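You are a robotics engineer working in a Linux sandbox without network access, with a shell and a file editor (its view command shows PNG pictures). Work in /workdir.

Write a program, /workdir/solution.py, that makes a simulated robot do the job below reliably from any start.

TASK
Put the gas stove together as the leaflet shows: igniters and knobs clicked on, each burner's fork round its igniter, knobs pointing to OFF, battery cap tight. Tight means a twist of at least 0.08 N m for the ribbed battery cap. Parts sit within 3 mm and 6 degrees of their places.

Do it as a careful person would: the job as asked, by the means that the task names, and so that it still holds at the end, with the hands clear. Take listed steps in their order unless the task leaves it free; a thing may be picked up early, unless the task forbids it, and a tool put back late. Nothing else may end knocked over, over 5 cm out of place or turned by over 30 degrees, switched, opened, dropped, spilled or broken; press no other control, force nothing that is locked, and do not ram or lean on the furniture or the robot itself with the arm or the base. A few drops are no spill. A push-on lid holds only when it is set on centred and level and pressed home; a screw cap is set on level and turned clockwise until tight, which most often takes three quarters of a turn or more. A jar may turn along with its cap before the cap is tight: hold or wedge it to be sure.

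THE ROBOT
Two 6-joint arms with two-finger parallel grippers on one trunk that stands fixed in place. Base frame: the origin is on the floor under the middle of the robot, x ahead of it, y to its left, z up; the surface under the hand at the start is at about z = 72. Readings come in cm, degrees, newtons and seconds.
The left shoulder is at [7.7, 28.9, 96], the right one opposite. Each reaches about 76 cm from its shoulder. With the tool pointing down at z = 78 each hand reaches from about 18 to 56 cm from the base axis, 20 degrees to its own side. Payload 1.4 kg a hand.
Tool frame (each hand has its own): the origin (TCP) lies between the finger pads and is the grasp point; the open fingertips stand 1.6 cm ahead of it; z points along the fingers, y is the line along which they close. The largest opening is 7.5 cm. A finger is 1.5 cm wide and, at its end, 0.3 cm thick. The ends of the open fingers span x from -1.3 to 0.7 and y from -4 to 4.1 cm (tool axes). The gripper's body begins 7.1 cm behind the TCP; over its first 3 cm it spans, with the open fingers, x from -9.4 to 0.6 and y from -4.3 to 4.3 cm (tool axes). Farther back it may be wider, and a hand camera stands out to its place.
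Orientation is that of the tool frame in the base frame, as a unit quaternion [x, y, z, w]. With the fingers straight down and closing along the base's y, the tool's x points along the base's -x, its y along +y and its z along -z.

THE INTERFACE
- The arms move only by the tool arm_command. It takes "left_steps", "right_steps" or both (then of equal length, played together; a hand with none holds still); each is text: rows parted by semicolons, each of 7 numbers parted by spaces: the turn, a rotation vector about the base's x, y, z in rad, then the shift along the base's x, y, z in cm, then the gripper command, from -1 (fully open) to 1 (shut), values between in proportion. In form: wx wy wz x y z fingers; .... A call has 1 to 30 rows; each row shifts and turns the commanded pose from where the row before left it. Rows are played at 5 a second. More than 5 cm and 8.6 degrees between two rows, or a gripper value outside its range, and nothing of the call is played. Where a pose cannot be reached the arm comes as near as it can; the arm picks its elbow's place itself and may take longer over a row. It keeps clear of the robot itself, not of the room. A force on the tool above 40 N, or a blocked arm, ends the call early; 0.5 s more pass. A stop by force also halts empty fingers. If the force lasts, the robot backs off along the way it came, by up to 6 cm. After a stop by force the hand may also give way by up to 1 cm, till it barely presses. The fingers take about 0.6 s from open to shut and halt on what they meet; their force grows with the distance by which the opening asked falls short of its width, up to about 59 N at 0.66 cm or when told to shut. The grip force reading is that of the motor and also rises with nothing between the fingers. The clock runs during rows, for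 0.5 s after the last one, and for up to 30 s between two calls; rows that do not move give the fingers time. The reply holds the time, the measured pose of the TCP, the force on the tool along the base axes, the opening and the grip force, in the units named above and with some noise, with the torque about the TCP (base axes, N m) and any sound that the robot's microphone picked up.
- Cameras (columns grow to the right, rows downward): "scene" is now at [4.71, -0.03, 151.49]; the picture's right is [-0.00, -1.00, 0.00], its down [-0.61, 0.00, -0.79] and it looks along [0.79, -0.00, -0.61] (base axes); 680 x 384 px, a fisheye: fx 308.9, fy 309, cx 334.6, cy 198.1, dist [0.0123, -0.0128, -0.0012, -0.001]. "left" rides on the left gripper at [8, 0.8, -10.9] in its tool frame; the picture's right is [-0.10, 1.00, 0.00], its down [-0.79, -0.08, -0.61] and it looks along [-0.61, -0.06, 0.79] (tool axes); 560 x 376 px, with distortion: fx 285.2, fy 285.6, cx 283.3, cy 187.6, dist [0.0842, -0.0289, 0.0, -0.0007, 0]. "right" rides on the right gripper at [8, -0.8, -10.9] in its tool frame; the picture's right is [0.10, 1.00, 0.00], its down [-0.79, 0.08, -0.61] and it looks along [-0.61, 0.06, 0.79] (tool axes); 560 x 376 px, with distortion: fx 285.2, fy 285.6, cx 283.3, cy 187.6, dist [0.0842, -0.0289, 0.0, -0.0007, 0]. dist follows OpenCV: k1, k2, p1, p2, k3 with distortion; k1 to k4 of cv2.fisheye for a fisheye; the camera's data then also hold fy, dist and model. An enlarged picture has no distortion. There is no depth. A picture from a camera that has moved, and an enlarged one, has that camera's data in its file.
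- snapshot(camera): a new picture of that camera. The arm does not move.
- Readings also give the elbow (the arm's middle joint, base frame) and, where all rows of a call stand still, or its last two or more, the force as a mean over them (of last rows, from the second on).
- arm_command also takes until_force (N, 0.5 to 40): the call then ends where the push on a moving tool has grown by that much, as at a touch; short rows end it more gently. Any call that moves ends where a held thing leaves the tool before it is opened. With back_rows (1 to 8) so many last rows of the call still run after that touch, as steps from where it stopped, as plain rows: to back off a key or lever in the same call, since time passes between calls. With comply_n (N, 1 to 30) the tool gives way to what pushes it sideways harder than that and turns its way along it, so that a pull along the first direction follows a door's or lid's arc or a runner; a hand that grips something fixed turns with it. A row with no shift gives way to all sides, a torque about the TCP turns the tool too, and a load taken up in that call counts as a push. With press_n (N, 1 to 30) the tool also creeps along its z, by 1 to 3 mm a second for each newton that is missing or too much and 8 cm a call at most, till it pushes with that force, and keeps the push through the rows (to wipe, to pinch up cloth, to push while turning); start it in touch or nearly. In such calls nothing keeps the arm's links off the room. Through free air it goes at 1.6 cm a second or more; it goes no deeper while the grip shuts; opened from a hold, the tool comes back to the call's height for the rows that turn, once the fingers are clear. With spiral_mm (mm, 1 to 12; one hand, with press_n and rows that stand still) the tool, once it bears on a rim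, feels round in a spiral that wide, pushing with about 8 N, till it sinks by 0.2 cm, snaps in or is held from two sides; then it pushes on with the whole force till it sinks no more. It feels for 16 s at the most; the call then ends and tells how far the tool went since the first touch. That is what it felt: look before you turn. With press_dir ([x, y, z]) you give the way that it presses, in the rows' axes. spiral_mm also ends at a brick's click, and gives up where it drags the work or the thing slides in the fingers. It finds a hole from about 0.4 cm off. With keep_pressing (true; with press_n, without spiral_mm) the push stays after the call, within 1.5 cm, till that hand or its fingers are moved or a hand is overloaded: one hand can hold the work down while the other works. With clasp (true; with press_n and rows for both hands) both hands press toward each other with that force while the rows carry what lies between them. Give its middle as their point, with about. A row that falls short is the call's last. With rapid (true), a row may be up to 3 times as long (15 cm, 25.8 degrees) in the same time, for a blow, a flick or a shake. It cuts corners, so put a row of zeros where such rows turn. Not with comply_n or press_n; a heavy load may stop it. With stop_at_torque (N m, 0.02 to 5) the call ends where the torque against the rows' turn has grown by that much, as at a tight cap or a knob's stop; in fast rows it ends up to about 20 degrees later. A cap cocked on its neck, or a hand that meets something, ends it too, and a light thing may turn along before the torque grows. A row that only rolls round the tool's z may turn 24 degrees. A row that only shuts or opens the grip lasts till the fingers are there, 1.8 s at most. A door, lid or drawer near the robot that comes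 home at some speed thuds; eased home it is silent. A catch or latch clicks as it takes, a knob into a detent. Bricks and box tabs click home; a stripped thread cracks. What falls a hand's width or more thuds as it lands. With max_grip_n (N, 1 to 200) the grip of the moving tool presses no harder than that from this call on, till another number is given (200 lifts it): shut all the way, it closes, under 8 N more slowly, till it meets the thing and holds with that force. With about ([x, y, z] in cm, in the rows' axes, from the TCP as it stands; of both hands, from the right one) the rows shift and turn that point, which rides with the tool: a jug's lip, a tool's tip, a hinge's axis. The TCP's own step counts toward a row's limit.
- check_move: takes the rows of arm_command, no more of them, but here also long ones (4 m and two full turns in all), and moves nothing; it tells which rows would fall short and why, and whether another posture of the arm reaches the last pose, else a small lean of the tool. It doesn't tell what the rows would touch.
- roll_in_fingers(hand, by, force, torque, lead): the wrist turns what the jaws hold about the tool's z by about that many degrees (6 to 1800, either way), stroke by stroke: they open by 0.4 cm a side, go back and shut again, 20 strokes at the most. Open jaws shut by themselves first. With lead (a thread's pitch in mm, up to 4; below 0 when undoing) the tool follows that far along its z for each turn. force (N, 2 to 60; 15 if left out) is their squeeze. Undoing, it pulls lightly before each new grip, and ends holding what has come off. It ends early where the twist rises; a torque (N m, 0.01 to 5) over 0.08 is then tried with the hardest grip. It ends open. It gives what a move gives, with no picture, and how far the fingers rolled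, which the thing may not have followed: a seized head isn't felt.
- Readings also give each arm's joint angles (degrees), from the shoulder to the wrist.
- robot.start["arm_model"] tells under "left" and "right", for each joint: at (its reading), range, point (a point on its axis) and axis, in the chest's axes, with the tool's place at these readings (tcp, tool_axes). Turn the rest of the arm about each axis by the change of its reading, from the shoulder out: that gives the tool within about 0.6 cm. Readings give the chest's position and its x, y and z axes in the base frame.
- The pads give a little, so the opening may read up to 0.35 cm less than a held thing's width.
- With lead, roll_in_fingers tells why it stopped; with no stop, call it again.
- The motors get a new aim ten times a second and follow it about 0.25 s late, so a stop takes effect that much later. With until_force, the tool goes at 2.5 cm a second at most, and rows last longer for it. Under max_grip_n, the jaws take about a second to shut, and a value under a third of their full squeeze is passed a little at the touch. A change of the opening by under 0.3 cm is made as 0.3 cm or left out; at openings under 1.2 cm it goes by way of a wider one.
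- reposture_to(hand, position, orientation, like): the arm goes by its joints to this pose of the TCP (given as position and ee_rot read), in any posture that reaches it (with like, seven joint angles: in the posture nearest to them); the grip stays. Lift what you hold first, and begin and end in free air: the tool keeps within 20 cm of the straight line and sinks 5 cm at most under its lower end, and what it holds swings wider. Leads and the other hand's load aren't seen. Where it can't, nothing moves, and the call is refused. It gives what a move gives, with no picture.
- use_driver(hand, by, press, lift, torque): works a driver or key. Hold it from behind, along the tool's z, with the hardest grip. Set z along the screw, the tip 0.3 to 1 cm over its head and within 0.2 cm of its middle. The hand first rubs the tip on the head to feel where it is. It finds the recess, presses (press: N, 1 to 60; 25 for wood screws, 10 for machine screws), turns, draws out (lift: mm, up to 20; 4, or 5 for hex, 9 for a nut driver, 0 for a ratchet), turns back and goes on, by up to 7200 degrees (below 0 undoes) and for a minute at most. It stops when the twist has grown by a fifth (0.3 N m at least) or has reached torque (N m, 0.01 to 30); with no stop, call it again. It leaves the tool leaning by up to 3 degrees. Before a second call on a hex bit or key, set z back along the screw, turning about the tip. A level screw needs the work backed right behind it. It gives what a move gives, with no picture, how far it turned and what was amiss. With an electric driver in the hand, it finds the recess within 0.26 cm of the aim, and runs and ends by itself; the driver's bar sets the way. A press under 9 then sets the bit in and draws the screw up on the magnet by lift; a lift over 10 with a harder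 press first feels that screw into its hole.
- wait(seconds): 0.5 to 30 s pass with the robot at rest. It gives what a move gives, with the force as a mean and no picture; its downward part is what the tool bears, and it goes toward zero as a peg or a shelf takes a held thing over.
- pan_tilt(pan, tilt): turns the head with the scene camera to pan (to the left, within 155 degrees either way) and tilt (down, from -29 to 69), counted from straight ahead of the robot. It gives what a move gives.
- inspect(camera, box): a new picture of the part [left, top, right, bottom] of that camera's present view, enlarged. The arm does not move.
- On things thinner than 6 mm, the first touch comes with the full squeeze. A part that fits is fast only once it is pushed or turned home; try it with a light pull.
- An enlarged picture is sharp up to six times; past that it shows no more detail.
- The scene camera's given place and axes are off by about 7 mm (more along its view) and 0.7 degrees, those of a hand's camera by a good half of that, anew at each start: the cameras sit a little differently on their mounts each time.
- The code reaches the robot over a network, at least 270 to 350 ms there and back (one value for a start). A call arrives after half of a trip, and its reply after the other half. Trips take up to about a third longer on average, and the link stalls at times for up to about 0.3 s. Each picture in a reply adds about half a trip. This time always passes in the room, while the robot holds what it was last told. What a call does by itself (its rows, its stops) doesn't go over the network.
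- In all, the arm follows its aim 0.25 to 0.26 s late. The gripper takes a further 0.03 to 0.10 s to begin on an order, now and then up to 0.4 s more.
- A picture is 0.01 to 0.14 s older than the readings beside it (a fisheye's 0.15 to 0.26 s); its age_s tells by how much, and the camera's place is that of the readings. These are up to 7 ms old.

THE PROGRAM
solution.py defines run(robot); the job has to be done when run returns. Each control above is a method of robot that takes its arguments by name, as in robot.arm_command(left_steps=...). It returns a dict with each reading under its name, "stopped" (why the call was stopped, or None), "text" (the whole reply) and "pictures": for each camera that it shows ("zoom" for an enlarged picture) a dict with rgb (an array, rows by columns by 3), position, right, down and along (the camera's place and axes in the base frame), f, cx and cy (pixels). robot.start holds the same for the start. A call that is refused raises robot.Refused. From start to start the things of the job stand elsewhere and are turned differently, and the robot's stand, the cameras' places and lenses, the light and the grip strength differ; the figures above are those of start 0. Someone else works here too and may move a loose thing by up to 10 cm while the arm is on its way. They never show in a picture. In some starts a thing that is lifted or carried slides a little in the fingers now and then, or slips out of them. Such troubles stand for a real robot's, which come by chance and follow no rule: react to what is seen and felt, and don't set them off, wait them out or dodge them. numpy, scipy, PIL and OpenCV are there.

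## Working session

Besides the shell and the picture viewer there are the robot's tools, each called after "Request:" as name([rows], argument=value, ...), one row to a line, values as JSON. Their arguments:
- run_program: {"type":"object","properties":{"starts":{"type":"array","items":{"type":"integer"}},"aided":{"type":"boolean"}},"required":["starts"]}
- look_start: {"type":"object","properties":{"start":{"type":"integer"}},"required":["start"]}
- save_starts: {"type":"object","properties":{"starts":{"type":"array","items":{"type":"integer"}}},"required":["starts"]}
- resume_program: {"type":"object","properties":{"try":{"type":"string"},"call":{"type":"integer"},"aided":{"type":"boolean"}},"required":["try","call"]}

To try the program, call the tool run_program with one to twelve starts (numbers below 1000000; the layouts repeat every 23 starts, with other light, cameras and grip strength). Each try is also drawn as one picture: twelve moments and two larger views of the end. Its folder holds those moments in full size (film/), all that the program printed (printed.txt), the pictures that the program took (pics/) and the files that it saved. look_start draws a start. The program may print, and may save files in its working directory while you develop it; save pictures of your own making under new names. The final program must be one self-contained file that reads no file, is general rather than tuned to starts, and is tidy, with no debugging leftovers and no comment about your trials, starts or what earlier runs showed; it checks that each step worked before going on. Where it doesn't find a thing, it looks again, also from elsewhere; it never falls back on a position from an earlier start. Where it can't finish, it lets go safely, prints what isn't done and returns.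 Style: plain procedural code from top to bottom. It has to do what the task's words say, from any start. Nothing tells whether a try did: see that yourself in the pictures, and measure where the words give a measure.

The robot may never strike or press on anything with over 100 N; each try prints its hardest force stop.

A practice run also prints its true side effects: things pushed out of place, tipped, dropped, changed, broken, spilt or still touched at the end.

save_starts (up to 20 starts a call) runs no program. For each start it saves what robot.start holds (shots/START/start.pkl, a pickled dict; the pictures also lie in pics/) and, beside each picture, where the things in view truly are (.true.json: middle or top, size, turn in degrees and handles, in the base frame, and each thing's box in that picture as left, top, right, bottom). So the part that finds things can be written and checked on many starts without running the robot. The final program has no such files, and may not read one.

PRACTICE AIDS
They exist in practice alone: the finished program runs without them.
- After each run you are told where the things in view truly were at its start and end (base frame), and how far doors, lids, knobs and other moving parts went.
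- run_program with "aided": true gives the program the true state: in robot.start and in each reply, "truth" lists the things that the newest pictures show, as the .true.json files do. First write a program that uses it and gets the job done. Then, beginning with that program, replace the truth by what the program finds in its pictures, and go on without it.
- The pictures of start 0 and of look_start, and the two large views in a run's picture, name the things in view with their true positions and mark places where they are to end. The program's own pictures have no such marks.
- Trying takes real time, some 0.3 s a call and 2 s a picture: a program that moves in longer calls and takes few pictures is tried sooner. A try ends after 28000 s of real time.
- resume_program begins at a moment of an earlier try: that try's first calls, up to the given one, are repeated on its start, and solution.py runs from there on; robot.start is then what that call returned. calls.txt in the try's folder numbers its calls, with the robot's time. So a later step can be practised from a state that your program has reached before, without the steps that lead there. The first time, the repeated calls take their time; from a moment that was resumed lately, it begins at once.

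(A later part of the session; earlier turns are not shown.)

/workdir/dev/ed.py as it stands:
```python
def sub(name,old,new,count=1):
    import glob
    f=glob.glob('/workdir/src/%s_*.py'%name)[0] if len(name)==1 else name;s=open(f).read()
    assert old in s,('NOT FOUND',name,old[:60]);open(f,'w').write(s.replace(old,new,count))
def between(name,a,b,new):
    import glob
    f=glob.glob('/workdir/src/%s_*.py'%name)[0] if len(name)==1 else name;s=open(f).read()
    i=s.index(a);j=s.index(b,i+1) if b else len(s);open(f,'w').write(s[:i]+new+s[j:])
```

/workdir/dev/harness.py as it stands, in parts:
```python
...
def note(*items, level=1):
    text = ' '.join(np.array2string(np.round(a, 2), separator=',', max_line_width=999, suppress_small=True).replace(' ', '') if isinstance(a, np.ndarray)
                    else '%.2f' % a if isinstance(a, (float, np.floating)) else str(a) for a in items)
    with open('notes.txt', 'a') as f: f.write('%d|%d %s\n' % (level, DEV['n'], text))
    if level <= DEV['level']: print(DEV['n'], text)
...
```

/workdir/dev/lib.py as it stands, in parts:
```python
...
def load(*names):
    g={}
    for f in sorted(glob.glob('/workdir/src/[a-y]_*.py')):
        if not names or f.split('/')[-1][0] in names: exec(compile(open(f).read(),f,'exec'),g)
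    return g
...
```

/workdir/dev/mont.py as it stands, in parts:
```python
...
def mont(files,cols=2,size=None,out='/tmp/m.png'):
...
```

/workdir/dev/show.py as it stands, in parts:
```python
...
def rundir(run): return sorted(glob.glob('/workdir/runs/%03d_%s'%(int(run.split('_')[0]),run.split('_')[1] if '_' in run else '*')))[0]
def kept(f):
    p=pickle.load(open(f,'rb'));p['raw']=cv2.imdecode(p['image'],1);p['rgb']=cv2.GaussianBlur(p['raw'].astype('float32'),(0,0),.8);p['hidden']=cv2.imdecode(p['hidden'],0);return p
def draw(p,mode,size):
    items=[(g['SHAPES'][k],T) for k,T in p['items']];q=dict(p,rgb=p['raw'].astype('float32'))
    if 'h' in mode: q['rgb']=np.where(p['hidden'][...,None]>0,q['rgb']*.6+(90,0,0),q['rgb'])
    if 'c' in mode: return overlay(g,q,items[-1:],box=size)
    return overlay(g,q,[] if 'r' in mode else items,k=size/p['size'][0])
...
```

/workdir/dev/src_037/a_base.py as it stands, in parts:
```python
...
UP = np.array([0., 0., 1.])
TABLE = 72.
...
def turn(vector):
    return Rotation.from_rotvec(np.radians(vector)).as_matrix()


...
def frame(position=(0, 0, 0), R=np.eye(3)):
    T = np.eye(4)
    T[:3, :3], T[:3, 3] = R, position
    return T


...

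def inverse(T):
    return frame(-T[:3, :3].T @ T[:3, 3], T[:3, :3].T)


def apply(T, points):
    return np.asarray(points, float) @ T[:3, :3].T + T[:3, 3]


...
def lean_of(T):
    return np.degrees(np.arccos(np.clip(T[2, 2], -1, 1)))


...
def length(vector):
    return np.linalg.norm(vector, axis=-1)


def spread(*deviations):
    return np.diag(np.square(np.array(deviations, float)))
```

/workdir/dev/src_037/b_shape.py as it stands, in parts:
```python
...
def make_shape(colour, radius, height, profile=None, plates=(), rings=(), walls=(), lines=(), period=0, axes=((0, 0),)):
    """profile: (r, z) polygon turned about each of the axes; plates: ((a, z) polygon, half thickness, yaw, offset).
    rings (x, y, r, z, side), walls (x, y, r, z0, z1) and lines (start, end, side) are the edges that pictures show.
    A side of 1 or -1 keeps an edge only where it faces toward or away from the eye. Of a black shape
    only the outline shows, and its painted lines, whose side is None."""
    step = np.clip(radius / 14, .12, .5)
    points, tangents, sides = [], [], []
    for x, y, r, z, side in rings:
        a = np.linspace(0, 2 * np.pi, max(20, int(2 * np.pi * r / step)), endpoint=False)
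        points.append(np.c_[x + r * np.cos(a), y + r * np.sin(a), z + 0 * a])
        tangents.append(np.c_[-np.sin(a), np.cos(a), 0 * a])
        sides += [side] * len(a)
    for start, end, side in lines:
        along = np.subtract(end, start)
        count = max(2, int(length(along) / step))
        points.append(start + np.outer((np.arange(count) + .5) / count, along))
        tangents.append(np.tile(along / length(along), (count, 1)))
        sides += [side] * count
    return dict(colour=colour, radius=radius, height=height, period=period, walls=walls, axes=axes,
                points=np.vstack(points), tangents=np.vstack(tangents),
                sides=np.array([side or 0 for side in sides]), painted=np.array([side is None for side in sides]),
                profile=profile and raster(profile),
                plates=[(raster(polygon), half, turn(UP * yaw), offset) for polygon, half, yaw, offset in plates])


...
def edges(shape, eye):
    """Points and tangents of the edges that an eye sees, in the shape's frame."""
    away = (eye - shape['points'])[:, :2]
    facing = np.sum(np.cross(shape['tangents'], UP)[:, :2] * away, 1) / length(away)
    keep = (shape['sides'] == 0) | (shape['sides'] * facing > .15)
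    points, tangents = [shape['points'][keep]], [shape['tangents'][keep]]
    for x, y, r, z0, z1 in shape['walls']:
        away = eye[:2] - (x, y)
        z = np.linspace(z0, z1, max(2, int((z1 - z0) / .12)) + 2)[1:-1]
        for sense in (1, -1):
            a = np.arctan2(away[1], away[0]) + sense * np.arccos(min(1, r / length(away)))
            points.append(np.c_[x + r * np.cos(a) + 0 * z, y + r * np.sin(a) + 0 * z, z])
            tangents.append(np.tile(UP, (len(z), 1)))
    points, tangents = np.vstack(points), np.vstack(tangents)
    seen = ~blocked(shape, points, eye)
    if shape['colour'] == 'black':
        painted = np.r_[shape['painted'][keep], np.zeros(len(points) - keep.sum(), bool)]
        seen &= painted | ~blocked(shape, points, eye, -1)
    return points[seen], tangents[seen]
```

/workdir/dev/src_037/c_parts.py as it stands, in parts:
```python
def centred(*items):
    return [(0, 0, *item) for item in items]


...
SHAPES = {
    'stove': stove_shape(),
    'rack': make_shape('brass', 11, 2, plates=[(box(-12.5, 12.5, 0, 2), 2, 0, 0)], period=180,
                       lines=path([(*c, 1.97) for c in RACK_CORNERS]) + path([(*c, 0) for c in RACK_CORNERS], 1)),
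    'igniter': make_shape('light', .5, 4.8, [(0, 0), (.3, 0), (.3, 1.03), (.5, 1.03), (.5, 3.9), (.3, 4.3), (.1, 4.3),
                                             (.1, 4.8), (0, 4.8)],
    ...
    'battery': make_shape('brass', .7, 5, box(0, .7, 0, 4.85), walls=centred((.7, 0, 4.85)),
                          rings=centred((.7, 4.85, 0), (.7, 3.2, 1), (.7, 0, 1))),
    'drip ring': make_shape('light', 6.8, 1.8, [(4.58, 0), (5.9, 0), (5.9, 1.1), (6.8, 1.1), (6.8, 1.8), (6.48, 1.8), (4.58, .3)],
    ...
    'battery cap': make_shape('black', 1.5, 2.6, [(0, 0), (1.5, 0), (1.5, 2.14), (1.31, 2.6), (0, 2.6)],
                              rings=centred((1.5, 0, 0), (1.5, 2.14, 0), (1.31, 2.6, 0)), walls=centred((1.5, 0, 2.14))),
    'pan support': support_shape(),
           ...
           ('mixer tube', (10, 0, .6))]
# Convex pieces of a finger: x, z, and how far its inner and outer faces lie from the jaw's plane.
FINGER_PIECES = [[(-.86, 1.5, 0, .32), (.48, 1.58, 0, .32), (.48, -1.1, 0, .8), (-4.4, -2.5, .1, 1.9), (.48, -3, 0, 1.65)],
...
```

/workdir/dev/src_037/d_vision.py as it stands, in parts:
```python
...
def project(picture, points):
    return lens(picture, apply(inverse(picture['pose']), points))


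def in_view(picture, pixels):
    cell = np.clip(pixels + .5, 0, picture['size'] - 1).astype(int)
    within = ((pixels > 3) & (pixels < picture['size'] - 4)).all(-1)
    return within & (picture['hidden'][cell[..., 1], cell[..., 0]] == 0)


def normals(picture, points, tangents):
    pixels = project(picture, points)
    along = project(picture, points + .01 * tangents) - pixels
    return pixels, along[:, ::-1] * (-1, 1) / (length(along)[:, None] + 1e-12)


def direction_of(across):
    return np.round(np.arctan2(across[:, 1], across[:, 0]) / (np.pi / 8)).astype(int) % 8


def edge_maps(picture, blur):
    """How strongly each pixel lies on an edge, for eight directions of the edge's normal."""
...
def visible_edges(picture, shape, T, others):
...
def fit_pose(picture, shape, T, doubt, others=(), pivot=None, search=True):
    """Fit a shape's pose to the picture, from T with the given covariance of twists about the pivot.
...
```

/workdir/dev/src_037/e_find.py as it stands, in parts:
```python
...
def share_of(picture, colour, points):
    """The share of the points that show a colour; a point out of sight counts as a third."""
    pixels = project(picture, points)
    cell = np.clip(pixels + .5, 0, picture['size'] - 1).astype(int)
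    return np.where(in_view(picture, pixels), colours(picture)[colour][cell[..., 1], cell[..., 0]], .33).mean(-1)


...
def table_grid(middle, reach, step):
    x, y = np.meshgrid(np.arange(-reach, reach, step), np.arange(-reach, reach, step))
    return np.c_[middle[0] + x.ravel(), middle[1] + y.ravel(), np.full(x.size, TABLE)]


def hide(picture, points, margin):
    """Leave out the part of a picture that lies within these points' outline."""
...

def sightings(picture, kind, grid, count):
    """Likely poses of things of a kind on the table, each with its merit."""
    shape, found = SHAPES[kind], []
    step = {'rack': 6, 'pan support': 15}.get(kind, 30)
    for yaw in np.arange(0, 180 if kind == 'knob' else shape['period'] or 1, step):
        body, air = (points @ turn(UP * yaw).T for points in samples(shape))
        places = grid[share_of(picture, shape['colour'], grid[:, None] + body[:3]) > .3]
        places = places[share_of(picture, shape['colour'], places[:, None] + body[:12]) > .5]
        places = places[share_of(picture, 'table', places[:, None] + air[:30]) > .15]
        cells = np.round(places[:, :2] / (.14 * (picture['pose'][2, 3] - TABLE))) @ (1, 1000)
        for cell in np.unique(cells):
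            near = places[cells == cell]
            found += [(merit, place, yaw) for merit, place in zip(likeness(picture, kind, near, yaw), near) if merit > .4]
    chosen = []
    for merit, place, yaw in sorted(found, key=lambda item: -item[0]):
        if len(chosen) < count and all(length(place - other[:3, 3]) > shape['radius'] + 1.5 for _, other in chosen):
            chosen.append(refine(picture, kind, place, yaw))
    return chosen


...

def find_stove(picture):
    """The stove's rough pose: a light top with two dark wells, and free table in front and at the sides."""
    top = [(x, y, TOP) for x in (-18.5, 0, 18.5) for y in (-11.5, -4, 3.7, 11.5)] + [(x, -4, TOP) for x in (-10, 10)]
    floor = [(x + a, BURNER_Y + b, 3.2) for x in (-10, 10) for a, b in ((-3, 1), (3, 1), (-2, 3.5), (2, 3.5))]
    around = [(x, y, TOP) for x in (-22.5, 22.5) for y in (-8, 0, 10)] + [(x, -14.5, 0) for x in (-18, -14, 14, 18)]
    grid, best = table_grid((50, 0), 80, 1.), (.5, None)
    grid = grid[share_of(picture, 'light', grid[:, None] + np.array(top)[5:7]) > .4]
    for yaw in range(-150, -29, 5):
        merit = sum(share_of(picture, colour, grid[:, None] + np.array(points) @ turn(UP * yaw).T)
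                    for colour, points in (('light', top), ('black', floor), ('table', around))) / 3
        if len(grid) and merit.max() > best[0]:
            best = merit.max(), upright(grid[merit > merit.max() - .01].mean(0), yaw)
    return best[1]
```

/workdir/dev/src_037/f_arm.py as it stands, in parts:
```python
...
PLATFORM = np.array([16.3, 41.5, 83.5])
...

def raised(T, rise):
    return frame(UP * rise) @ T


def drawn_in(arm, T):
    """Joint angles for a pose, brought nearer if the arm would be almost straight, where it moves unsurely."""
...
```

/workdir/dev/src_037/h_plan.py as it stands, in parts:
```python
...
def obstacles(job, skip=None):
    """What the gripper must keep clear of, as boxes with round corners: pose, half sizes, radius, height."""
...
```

View /tmp/m.png

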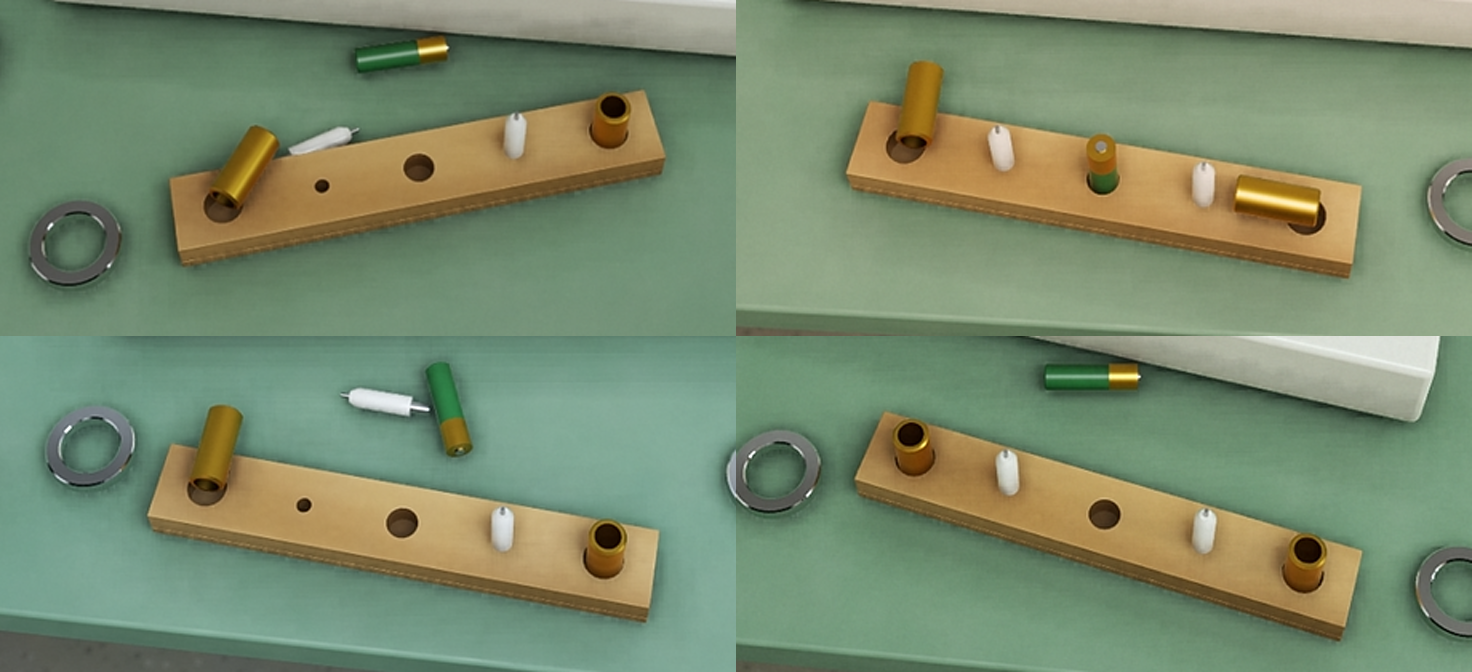

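```bash
cd /workdir/dev; python - <<'E'
from ed import *
sub('b',"""    facing = np.sum(np.cross(shape['tangents'], UP)[:, :2] * away, 1) / length(away)
""","""    facing = np.sum(np.cross(shape['tangents'], UP)[:, :2] * away, 1) / length(away) * np.sign(eye[2] - shape['points'][:, 2])
""")
sub('b',"""    A side of 1 or -1 keeps an edge only where it faces toward or away from the eye. Of a black shape""","""    A side of 1 or -1 keeps an edge only where it faces toward or away from an eye above it. Of a black shape""")
sub('c',"rings=centred((.7, 4.85, 0), (.7, 3.2, 1), (.7, 0, 1))),","rings=centred((.7, 4.85, 0), (.7, 3.2, 0), (.7, 0, 1))),")
sub('c',"""# Convex pieces of a finger""","""# The leans at which the parts that can fall over come to rest.
TOPPLING = {'igniter': (90,), 'mixer tube': (0, 90), 'battery': (0, 90), 'battery cap': (0, 90, 180)}
# Convex pieces of a finger""")
sub('a',"""def inverse(T):""","""def raised(T, rise):
    return frame(UP * rise) @ T


def inverse(T):""")
sub('f',"""def raised(T, rise):
    return frame(UP * rise) @ T


""","")
sub('e',"""def sightings(picture, kind, grid, count):""","""def patches(picture, places):
    \"\"\"The places, in groups that the camera sees from about the same direction.\"\"\"
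    cells = np.round(places[:, :2] / (.14 * (picture['pose'][2, 3] - TABLE))) @ (1, 1000)
    return [places[cells == cell] for cell in np.unique(cells)]


def sightings(picture, kind, grid, count):""")
sub('e',"""        cells = np.round(places[:, :2] / (.14 * (picture['pose'][2, 3] - TABLE))) @ (1, 1000)
        for cell in np.unique(cells):
            near = places[cells == cell]
""","""        for near in patches(picture, places):
""")
sub('e',"""def find_stove(picture):""","""def resting(kind, lean, yaw):
    \"\"\"The pose of a part that rests with this lean, with its middle over the origin.\"\"\"
    T = frame(R=turn(UP * yaw) @ turn((0, lean, 0))) @ frame(-UP * SHAPES[kind]['height'] / 2)
    return raised(T, -apply(T, SHAPES[kind]['points'])[:, 2].min())


def fallen_sightings(picture, kind, grid, others):
    \"\"\"Likely poses of a part that may rest in any way on one of the grid's places, each with its merit.\"\"\"
    shape, maps, found, chosen = SHAPES[kind], edge_maps(picture, picture['focus'][0] / 700), [], []
    for T in [resting(kind, lean, yaw) for lean in TOPPLING[kind] for yaw in range(0, 360 if lean == 90 else 1, 12)]:
        core = apply(T, np.outer((.7, .8), UP * shape['height']))
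        for near in patches(picture, grid[share_of(picture, shape['colour'], grid[:, None] + core) > .6]):
            points, tangents = visible_edges(picture, shape, frame(near.mean(0)) @ T, ())
            cell = np.clip(project(picture, near[:, None] - near.mean(0) + points[::2]) + .5, 0, picture['size'] - 1).astype(int)
            merits = maps[direction_of(normals(picture, points, tangents)[1])[::2], cell[..., 1], cell[..., 0]].mean(1)
            found.append((merits.max(), frame(near[merits.argmax()]) @ T))
    for merit, T in sorted(found, key=lambda item: -item[0])[:10]:
        T, share, _ = fit_pose(picture, shape, T, spread(.5, .5, 5, .2, .2, .1), others, search=False)
        chosen.append((share + merit, T))
        note('fallen', kind, share, merit, apply(T, UP * shape['height'] / 2), lean_of(T), T[:2, 2], level=2)  # dev
    return chosen


def find_stove(picture):""")
E
cat > fallen.py <<'E'
from show import *
g=load();exec(open('/workdir/src/z_run.py').read(),g);globals().update({k:v for k,v in g.items() if not k.startswith('__')})
out=[];g['note']=lambda *a,level=0:out.append(a)
def grounded(job,grid):
    grid=grid.copy()
    for T,half,_,height in obstacles(job):
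        if half[1]>1: grid[(np.abs(apply(inverse(T),grid))[:,:2]<half).all(1),2]=TABLE+height
    return grid
if __name__=='__main__':
  for s in map(int,sys.argv[1].split(',')):
    d=rundir('37_start%d'%s)
    fs=[f for f in sorted(glob.glob(d+'/k*.pkl')) if pickle.load(open(f,'rb'))['tag']=='survey' and int(f.split('/')[-1][1:5])>150]
    job=pickle.load(open(sorted(glob.glob(d+'/state*'))[0],'rb'))
    rack=[(SHAPES['rack'],t['pose']) for t in job['things'] if t['kind']=='rack']
    for kind in TOPPLING:
        out.clear();t=time.time()
        for f in fs[:3] if kind=='battery cap' else fs[:1]:
            p=kept(f);p['hidden'][:]=0
            hide(p, [PLATFORM * (x, y, z) for x in (0, .5, 1) for y in np.linspace(-1, 1, 21) for z in (1, 1.07)], 1)
            for th in job['things']:
                if th['kind'] not in TOPPLING and th['kind']!='rack': hide(p,apply(th['pose'],SHAPES[th['kind']]['points']),1)
            grid=grounded(job,table_grid(job['stove'][:3,3],70,.25));grid=grid[in_view(p,project(p,grid))]
            fallen_sightings(p,kind,grid,rack)
        print(s,kind,'t %.0f'%(time.time()-t));seen=[]
        for a in sorted(out,key=lambda a:-a[2]-a[3]):
            if all(length(a[4]-b[4])>2 or abs(a[5]-b[5])>30 or a[6]@b[6]<0 for b in seen) and len(seen)<4: seen.append(a);print('    %.2f %.2f'%(a[2],a[3]),a[4].round(1),round(a[5]),a[6].round(1))
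E
python fallen.py 1,7 > /tmp/a.txt & python fallen.py 9,14 > /tmp/b.txt; wait; cat /tmp/a.txt /tmp/b.txt
```

```text
1 igniter t 9
    0.79 0.70 [ 97.2 -19.5  72.5] 90 [0.2 1. ]
    0.77 0.69 [ 97.2 -17.1  72.5] 90 [-0.1 -1. ]
    0.75 0.66 [109.5   7.   72.6] 90 [-1. -0.]
    0.60 0.66 [ 97.3 -16.4  72.5] 90 [-0.  1.]
1 mixer tube t 2
    1.00 0.54 [41.4 12.9 72.9] 90 [ 0.9 -0.4]
    0.94 0.52 [40.4 12.6 74.9] 90 [-0.9  0.4]
    0.72 0.58 [44.5 -5.8 73.9] 0 [0. 0.]
    0.71 0.53 [49.2  4.9 72.9] 90 [ 0. -1.]
1 battery t 3
    0.86 0.49 [41.3 13.2 72.7] 90 [ 0.9 -0.4]
    0.73 0.52 [49.5  5.3 72.7] 90 [ 0. -1.]
    0.63 0.53 [108.1   7.1  72.7] 90 [-1. -0.]
    0.67 0.49 [91.9  7.3 72.7] 90 [-0.9 -0.3]
1 battery cap t 12
    1.00 0.69 [ 62.2 -25.6  73.3] 0 [-0.  0.]
    1.00 0.69 [ 62.  -25.5  73.3] 180 [0. 0.]
    1.00 0.67 [ 62.  -25.5  73.5] 90 [ 0.9 -0.4]
    0.73 0.67 [ 90.5 -22.5  73.5] 90 [ 0.9 -0.4]
7 igniter t 8
    0.78 0.67 [91.6  3.7 72.5] 90 [-0.3 -1. ]
    0.71 0.68 [90.7  0.6 72.5] 90 [0.3 1. ]
    0.72 0.67 [90.8  1.1 72.5] 90 [-0.2 -1. ]
    0.70 0.66 [91.3  2.8 72.5] 90 [0.2 1. ]
7 mixer tube t 2
    1.00 0.58 [40.3 15.  72.9] 90 [ 1. -0.]
    0.95 0.57 [35.1 -3.2 74.9] 90 [-0.2 -1. ]
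    0.92 0.59 [39.3 14.6 74.9] 90 [-1.  0.]
    0.68 0.54 [91.7 29.1 73. ] 90 [ 0.8 -0.5]
7 battery t 2
    0.89 0.50 [35.7  5.1 76.5] 0 [-0. -0.]
    0.77 0.52 [91.3 28.4 72.7] 90 [ 1.  -0.1]
    0.63 0.46 [35.9 -2.7 74.7] 90 [0.2 1. ]
    0.61 0.46 [35.8 -2.9 74.7] 90 [-0.2 -1. ]
7 battery cap t 12
    1.00 0.81 [ 74.2 -27.8  73.5] 90 [ 0.9 -0.4]
    1.00 0.80 [ 74.2 -27.8  73.3] 180 [0. 0.]
    1.00 0.80 [ 74.5 -27.9  73.3] 0 [-0. -0.]
    1.00 0.79 [ 74.  -27.7  73.5] 90 [-0.9  0.4]
9 igniter t 9
    0.85 0.68 [43.7  9.5 72.5] 90 [0.1 1. ]
    0.80 0.68 [ 98.1 -15.   72.5] 90 [-0.1 -1. ]
    0.75 0.69 [ 98.  -17.5  72.5] 90 [0.2 1. ]
    0.75 0.69 [ 98.1 -14.5  72.5] 90 [0.1 1. ]
9 mixer tube t 2
    1.00 0.62 [40.  17.8 72.9] 90 [ 1. -0.]
    1.00 0.60 [40.  17.8 72.9] 90 [-1.  0.]
    0.85 0.64 [35.1 -2.4 75.9] 0 [ 0. -0.]
    0.73 0.52 [35.6 -4.  72.9] 90 [ 1.  -0.1]
9 battery t 3
    0.93 0.56 [43.4  6.1 72.7] 90 [-0.9 -0.4]
    0.70 0.47 [38.7 17.5 74.7] 90 [-1.  0.]
    0.51 0.58 [108.   -2.6  72.8] 90 [-1. -0.]
    0.60 0.46 [36.5 -2.6 74.7] 90 [-0.1 -1. ]
9 battery cap t 12
    1.00 0.75 [ 73.3 -32.6  73.5] 90 [-0.9  0.3]
    0.99 0.76 [ 73.6 -32.8  73.5] 90 [ 0.9 -0.3]
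    0.95 0.76 [ 73.7 -32.8  73.3] 0 [0. 0.]
    0.90 0.75 [ 73.5 -32.7  73.3] 180 [-0. -0.]
14 igniter t 8
    0.80 0.67 [99.4  7.1 72.5] 90 [0.1 1. ]
    0.78 0.68 [99.3  7.2 72.5] 90 [ 0.1 -1. ]
    0.72 0.71 [99.4  4.8 72.5] 90 [-0.  1.]
    0.74 0.68 [99.3  4.3 72.5] 90 [ 0. -1.]
14 mixer tube t 2
    0.77 0.60 [35.2 -6.3 75.9] 0 [0. 0.]
    0.78 0.56 [92.7 33.6 73. ] 90 [ 0.9 -0.4]
    0.76 0.51 [36.2 -7.1 74.9] 90 [-0.2 -1. ]
    0.69 0.55 [34.7 -7.8 74.9] 90 [ 1.  -0.2]
14 battery t 2
    0.73 0.52 [46.8  4.7 72.7] 90 [ 0.1 -1. ]
    0.72 0.48 [92.3 33.  72.7] 90 [ 1. -0.]
    0.67 0.49 [34.1 -7.8 76.5] 1 [0. 0.]
    0.64 0.48 [89.8 32.  74.4] 0 [-0.  0.]
14 battery cap t 14
    1.00 0.74 [ 67.8 -29.3  73.5] 90 [1. 0.]
    1.00 0.73 [ 67.6 -29.3  73.5] 90 [-1. -0.]
    0.79 0.65 [94.9 20.4 73.6] 90 [-0.4 -0.9]
    0.83 0.61 [60.1 -4.3 79.5] 0 [-0.  0.]
```

```bash
cd /workdir/dev; python - <<'E'
from ed import *
between('e','def fallen_sightings(','def find_stove(','''def fallen_sightings(picture, kind, grid, others, poses=()):
    """Likely poses, each with its merit, of a part that may rest in any way on the grid's places, or at one of the poses."""
    shape, maps, found, chosen = SHAPES[kind], edge_maps(picture, np.clip(picture['focus'][0] / 500, 1.2, 3)), [], []
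    grid = grid[in_view(picture, project(picture, grid + UP))]
    for T in [resting(kind, lean, yaw) for lean in TOPPLING[kind] for yaw in range(0, 360 if lean == 90 else 1, 12)]:
        core = apply(T, np.outer((.7, .8), UP * shape['height']))
        for near in patches(picture, grid[share_of(picture, shape['colour'], grid[:, None] + core) > .6]):
            points, tangents = visible_edges(picture, shape, frame(near.mean(0)) @ T, ())
            cell = np.clip(project(picture, near[:, None] - near.mean(0) + points[::2]) + .5, 0, picture['size'] - 1).astype(int)
            merits = maps[direction_of(normals(picture, points, tangents)[1])[::2], cell[..., 1], cell[..., 0]].mean(1)
            found.append((merits.max(), frame(near[merits.argmax()]) @ T))
    for start in [*poses, *[T for _, T in sorted(found, key=lambda item: -item[0])[:16]]]:
        T, share, _ = fit_pose(picture, shape, start, spread(1, 1, 5, .3, .3, .4), others, search=False)
        chosen.append((share - abs(T[2, 3] - start[2, 3]) / 5, T))
        note('fallen', kind, share, chosen[-1][0], apply(T, UP * shape['height'] / 2), lean_of(T), T[:2, 2], level=2)  # dev
    return sorted(chosen, key=lambda item: -item[0])


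''')
E
cat > f2.py <<'E'
from fallen import *
def best(n=4):
    seen=[]
    for a in sorted(out,key=lambda a:-a[3]):
        if all(length(a[4]-b[4])>1.2 or abs(a[5]-b[5])>30 or a[6]@b[6]<0 for b in seen) and len(seen)<n: seen.append(a)
    return ' | '.join('%.2f %.2f %s %d %s'%(a[2],a[3],a[4].round(1),a[5],a[6].round(1) if 30<a[5]<150 else '') for a in seen)
for run,ns in (('34_start9',(627,628,629)),('37_start1',None),('37_start9',None),('37_start14',None),('36_start17',None)):
    d=rundir(run)
    for f in sorted(glob.glob(d+'/k*.pkl')):
        q=pickle.load(open(f,'rb'));n=int(f.split('/')[-1][1:5])
        if (ns and n in ns) or (not ns and q['tag'] in('thing','drop') and q['items'][0][0]=='battery cap'):
            p=kept(f);out.clear();t=time.time();T=p['items'][0][1]
            fallen_sightings(p,'battery cap',table_grid(T[:3,3],6,.2),[])
            print(run,n,p['tag'],'f%.0f d%.0f t%.0f'%(p['focus'][0],length(p['pose'][:3,3]-T[:3,3]),time.time()-t),best(3),flush=True)
E
python f2.py
```

```text
34_start9 627 thing f711 d17 t7 0.82 0.81 [ 76.5 -38.6  73.3] 179  | 0.78 0.78 [ 76.8 -38.7  73.3] 1  | 0.67 0.66 [ 75.7 -38.3  73.5] 88 [0.1 1. ]
34_start9 628 thing f500 d18 t9 0.87 0.86 [ 76.8 -38.8  73.3] 179  | 0.69 0.69 [ 76.7 -38.7  73.3] 1  | 0.65 0.63 [ 76.9 -39.   73.2] 2 Traceback (most recent call last):
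  File "/workdir/dev/f2.py", line 12, in <module>
    p=kept(f);out.clear();t=time.time();T=p['items'][0][1]
                                          ~~~~~~~~~~^^^
IndexError: list index out of range
```

```bash
cd /workdir/dev; sed -i "s/if (ns and n in ns) or/if (ns and n in ns and q['items']) or/" f2.py; python - <<'E'
from fallen import *
ims=[]
for run,n in (('34_start9',627),('34_start9',628),('37_start1',125),('37_start1',127),('37_start1',114)):
    f=glob.glob(rundir(run)+'/k%04d_*.pkl'%n)[0];p=kept(f);T=p['items'][0][1];out.clear()
    c=fallen_sightings(p,'battery cap',table_grid(T[:3,3],6,.2),[])
    T=c[0][1];print(run,n,[(round(m,2),round(lean_of(T))) for m,T in c[:6]])
    p['items']=[('battery cap',T)];ims.append(draw(p,'c',330))
mont(ims,5)
E
```

```text
34_start9 627 [(np.float64(0.81), 180), (np.float64(0.78), 1), (np.float64(0.67), 179), (np.float64(0.66), 88), (np.float64(0.64), 91), (np.float64(0.62), 89)]
34_start9 628 [(np.float64(0.86), 180), (np.float64(0.86), 180), (np.float64(0.85), 180), (np.float64(0.69), 1), (np.float64(0.65), 1), (np.float64(0.63), 2)]Traceback (most recent call last):
  File "<stdin>", line 6, in <module>
IndexError: list index out of range
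```

View /tmp/m.png

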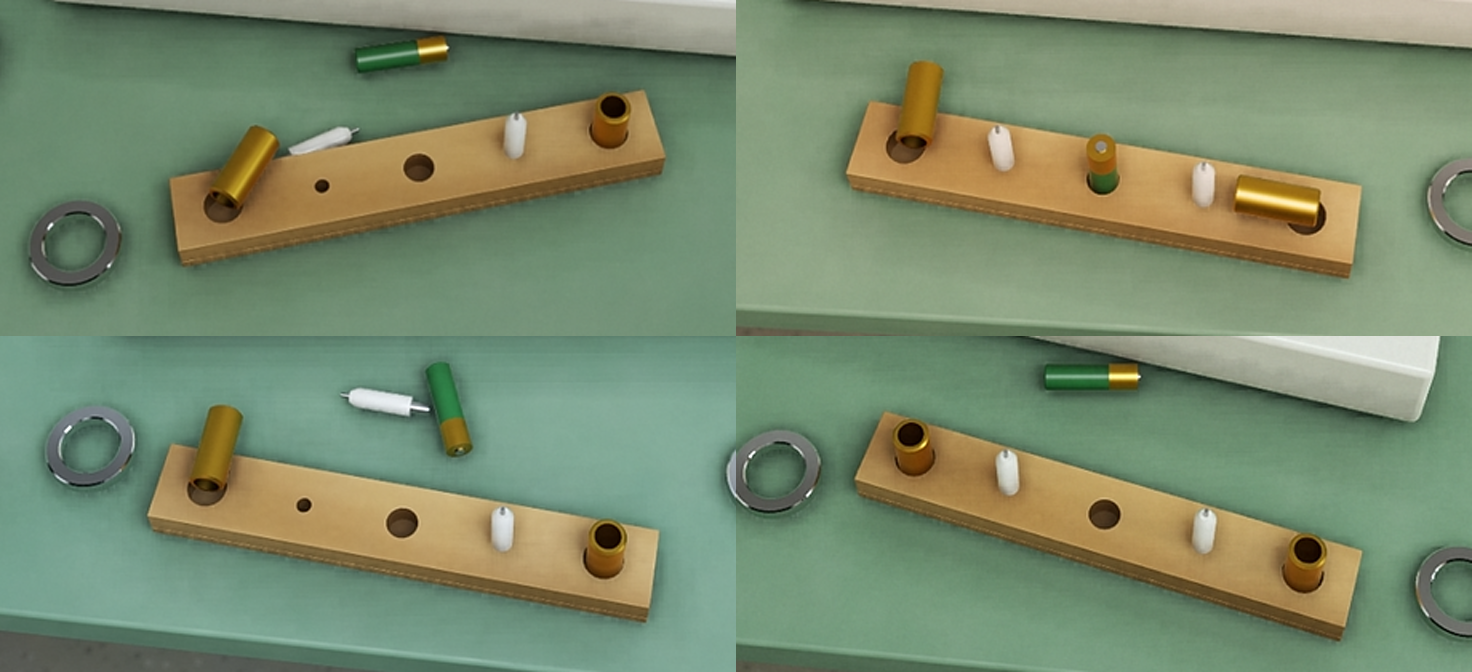

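```bash
cd /workdir/dev; python - <<'E'
from fallen import *
ims=[]
for run,ns in (('34_start9',(627,628)),('37_start1',range(106,128))):
  for f in sorted(glob.glob(rundir(run)+'/k*.pkl')):
    n=int(f.split('/')[-1][1:5])
    if n not in ns: continue
    p=kept(f)
    if not p['items'] or p['items'][0][0]!='battery cap': continue
    T=p['items'][0][1];out.clear()
    c=fallen_sightings(p,'battery cap',table_grid(T[:3,3],7,.2),[])
    if not c: continue
    T=c[0][1];print(run,n,p['focus'][0].round(),[(round(float(m),2),round(lean_of(T))) for m,T in c[:6]])
    p['items']=[('battery cap',T)];ims.append(draw(p,'c',300))
mont(ims,6)
E
```

```text
34_start9 627 711.0 [(0.81, 180), (0.78, 1), (0.67, 179), (0.66, 88), (0.64, 91), (0.62, 89)]
34_start9 628 500.0 [(0.86, 180), (0.86, 180), (0.85, 180), (0.69, 1), (0.65, 1), (0.63, 2)]
37_start1 112 682.0 [(0.82, 0), (0.79, 0), (0.55, 179), (0.42, 90), (0.42, 90), (0.4, 89)]
37_start1 114 898.0 [(0.61, 1), (0.58, 179), (0.43, 90), (0.43, 90), (0.42, 90), (0.38, 90)]
37_start1 125 285.0 [(0.34, 90), (0.34, 90), (0.31, 90), (0.3, 90), (0.29, 90), (0.29, 90)]
37_start1 127 285.0 [(0.64, 0), (0.52, 90), (0.46, 90), (0.46, 90), (0.45, 90), (0.44, 90)]
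```

View /tmp/m.png

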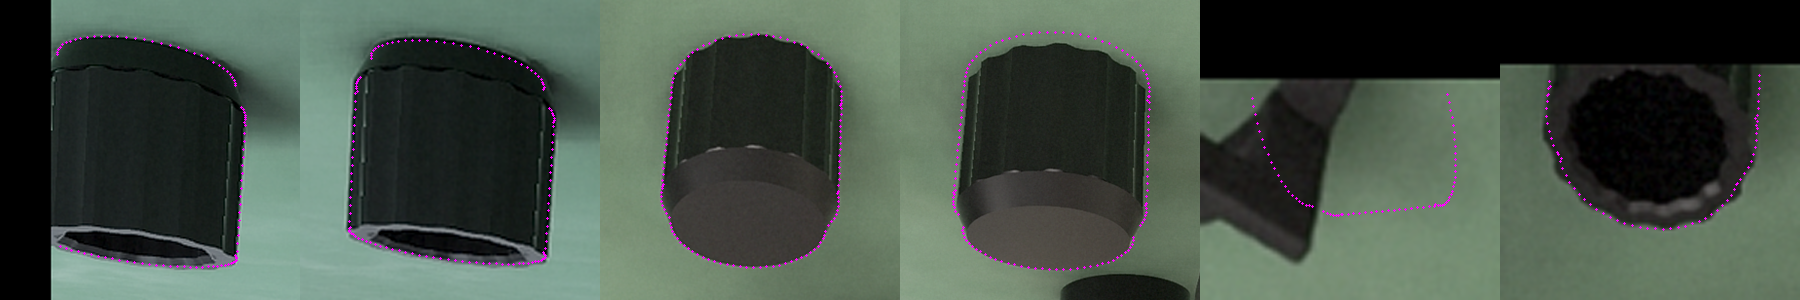

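```bash
cd /workdir/dev; python - <<'E'
from ed import *
between('e','def fallen_sightings(','def find_stove(','''def fallen_sightings(picture, kind, grid, others, poses=()):
    """Poses, the best first, of a part that may rest in any way on the grid's places, or at one of the given poses."""
    shape, maps, found = SHAPES[kind], edge_maps(picture, np.clip(picture['focus'][0] / 500, 1.2, 3)), []
    grid = grid[in_view(picture, project(picture, grid + UP))]
    for T in [resting(kind, lean, yaw) for lean in TOPPLING[kind] for yaw in range(0, 360 if lean == 90 else 1, 12)]:
        core = apply(T, np.outer((.7, .8), UP * shape['height']))
        for near in patches(picture, grid[share_of(picture, shape['colour'], grid[:, None] + core) > .6]):
            points, tangents = visible_edges(picture, shape, frame(near.mean(0)) @ T, ())
            cell = np.clip(project(picture, near[:, None] - near.mean(0) + points[::2]) + .5, 0, picture['size'] - 1).astype(int)
            merits = maps[direction_of(normals(picture, points, tangents)[1])[::2], cell[..., 1], cell[..., 0]].mean(1)
            found.append((merits.max(), frame(near[merits.argmax()]) @ T))
    starts, chosen = list(poses), []
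    for _, T in sorted(found, key=lambda item: -item[0]):
        if len(starts) < 10 and all(length((T - other)[:3, 3]) > 1.5 or T[:3, 2] @ other[:3, 2] < .9 for other in starts):
            starts.append(T)
    for start in starts:
        T, share, _ = fit_pose(picture, shape, start, spread(1, 1, 5, .3, .3, .4), others)
        merit = (share - .4 - abs(T[2, 3] - start[2, 3]) / 8) * np.sqrt(len(visible_edges(picture, shape, T, others)[0]))
        chosen += [(merit, T)] * int(share > .55)
        note('fallen', kind, share, merit, apply(T, UP * shape['height'] / 2), lean_of(T), T[:2, 2], T[2, 3] - start[2, 3], level=2)  # dev
    return [T for _, T in sorted(chosen, key=lambda item: -item[0])]


''')
sub('c',"rings=centred((1.5, 0, 0), (1.5, 2.14, 0), (1.31, 2.6, 0)), walls=centred((1.5, 0, 2.14))),",
"rings=centred((1.5, 0, 0), (1.5, 2.14, 0), (1.31, 2.6, 0), (1.15, 0, None)),\n                              walls=centred((1.5, 0, 2.14))),")
E
python - <<'E'
from fallen import *
ims=[]
for run,ns in (('34_start9',(627,628)),('37_start1',(112,114,127)),('36_start17',range(999))):
  for f in sorted(glob.glob(rundir(run)+'/k*.pkl')):
    n=int(f.split('/')[-1][1:5])
    if n not in ns: continue
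    p=kept(f)
    if not p['items'] or p['items'][0][0]!='battery cap' or p['tag'] not in('thing','drop'): continue
    T=p['items'][0][1];out.clear();t=time.time()
    c=fallen_sightings(p,'battery cap',table_grid(T[:3,3],7,.2),[])
    print(run,n,p['focus'][0].round(),round(time.time()-t),[(round(float(a[2]),2),round(float(a[3]),1),round(a[5])) for a in sorted(out,key=lambda a:-a[3])[:4]])
    if c: p['items']=[('battery cap',c[0])];ims.append(draw(p,'c',250))
mont(ims[:6],6)
E
```

```text
34_start9 627 711.0 10 [(0.8, 5.4, 180), (0.76, 4.0, 1), (0.69, 3.8, 89), (0.7, 3.4, 89)]
34_start9 628 500.0 12 [(0.77, 4.9, 180), (0.72, 4.2, 90), (0.71, 3.5, 90), (0.64, 3.4, 89)]
37_start1 112 682.0 5 [(0.86, 5.1, 0), (0.44, 0.4, 179), (0.51, 0.1, 90), (0.41, 0.0, 90)]
37_start1 114 898.0 5 [(0.8, 4.4, 0), (0.56, 2.2, 90), (0.54, 1.8, 90), (0.52, 0.9, 89)]
37_start1 127 285.0 3 [(0.66, 2.9, 0), (0.58, 2.0, 179), (0.64, 1.9, 90), (0.58, 1.8, 90)]
36_start17 122 681.0 2 [(0.84, 4.6, 0), (0.5, 1.0, 179), (0.45, 0.7, 90), (0.45, 0.5, 90)]
36_start17 124 892.0 4 [(0.84, 4.8, 0), (0.53, 1.6, 90), (0.5, 1.4, 90), (0.51, 1.2, 90)]
36_start17 132 548.0 2 [(0.85, 4.9, 0), (0.49, 1.1, 179), (0.56, 0.8, 90), (0.52, 0.5, 91)]
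```

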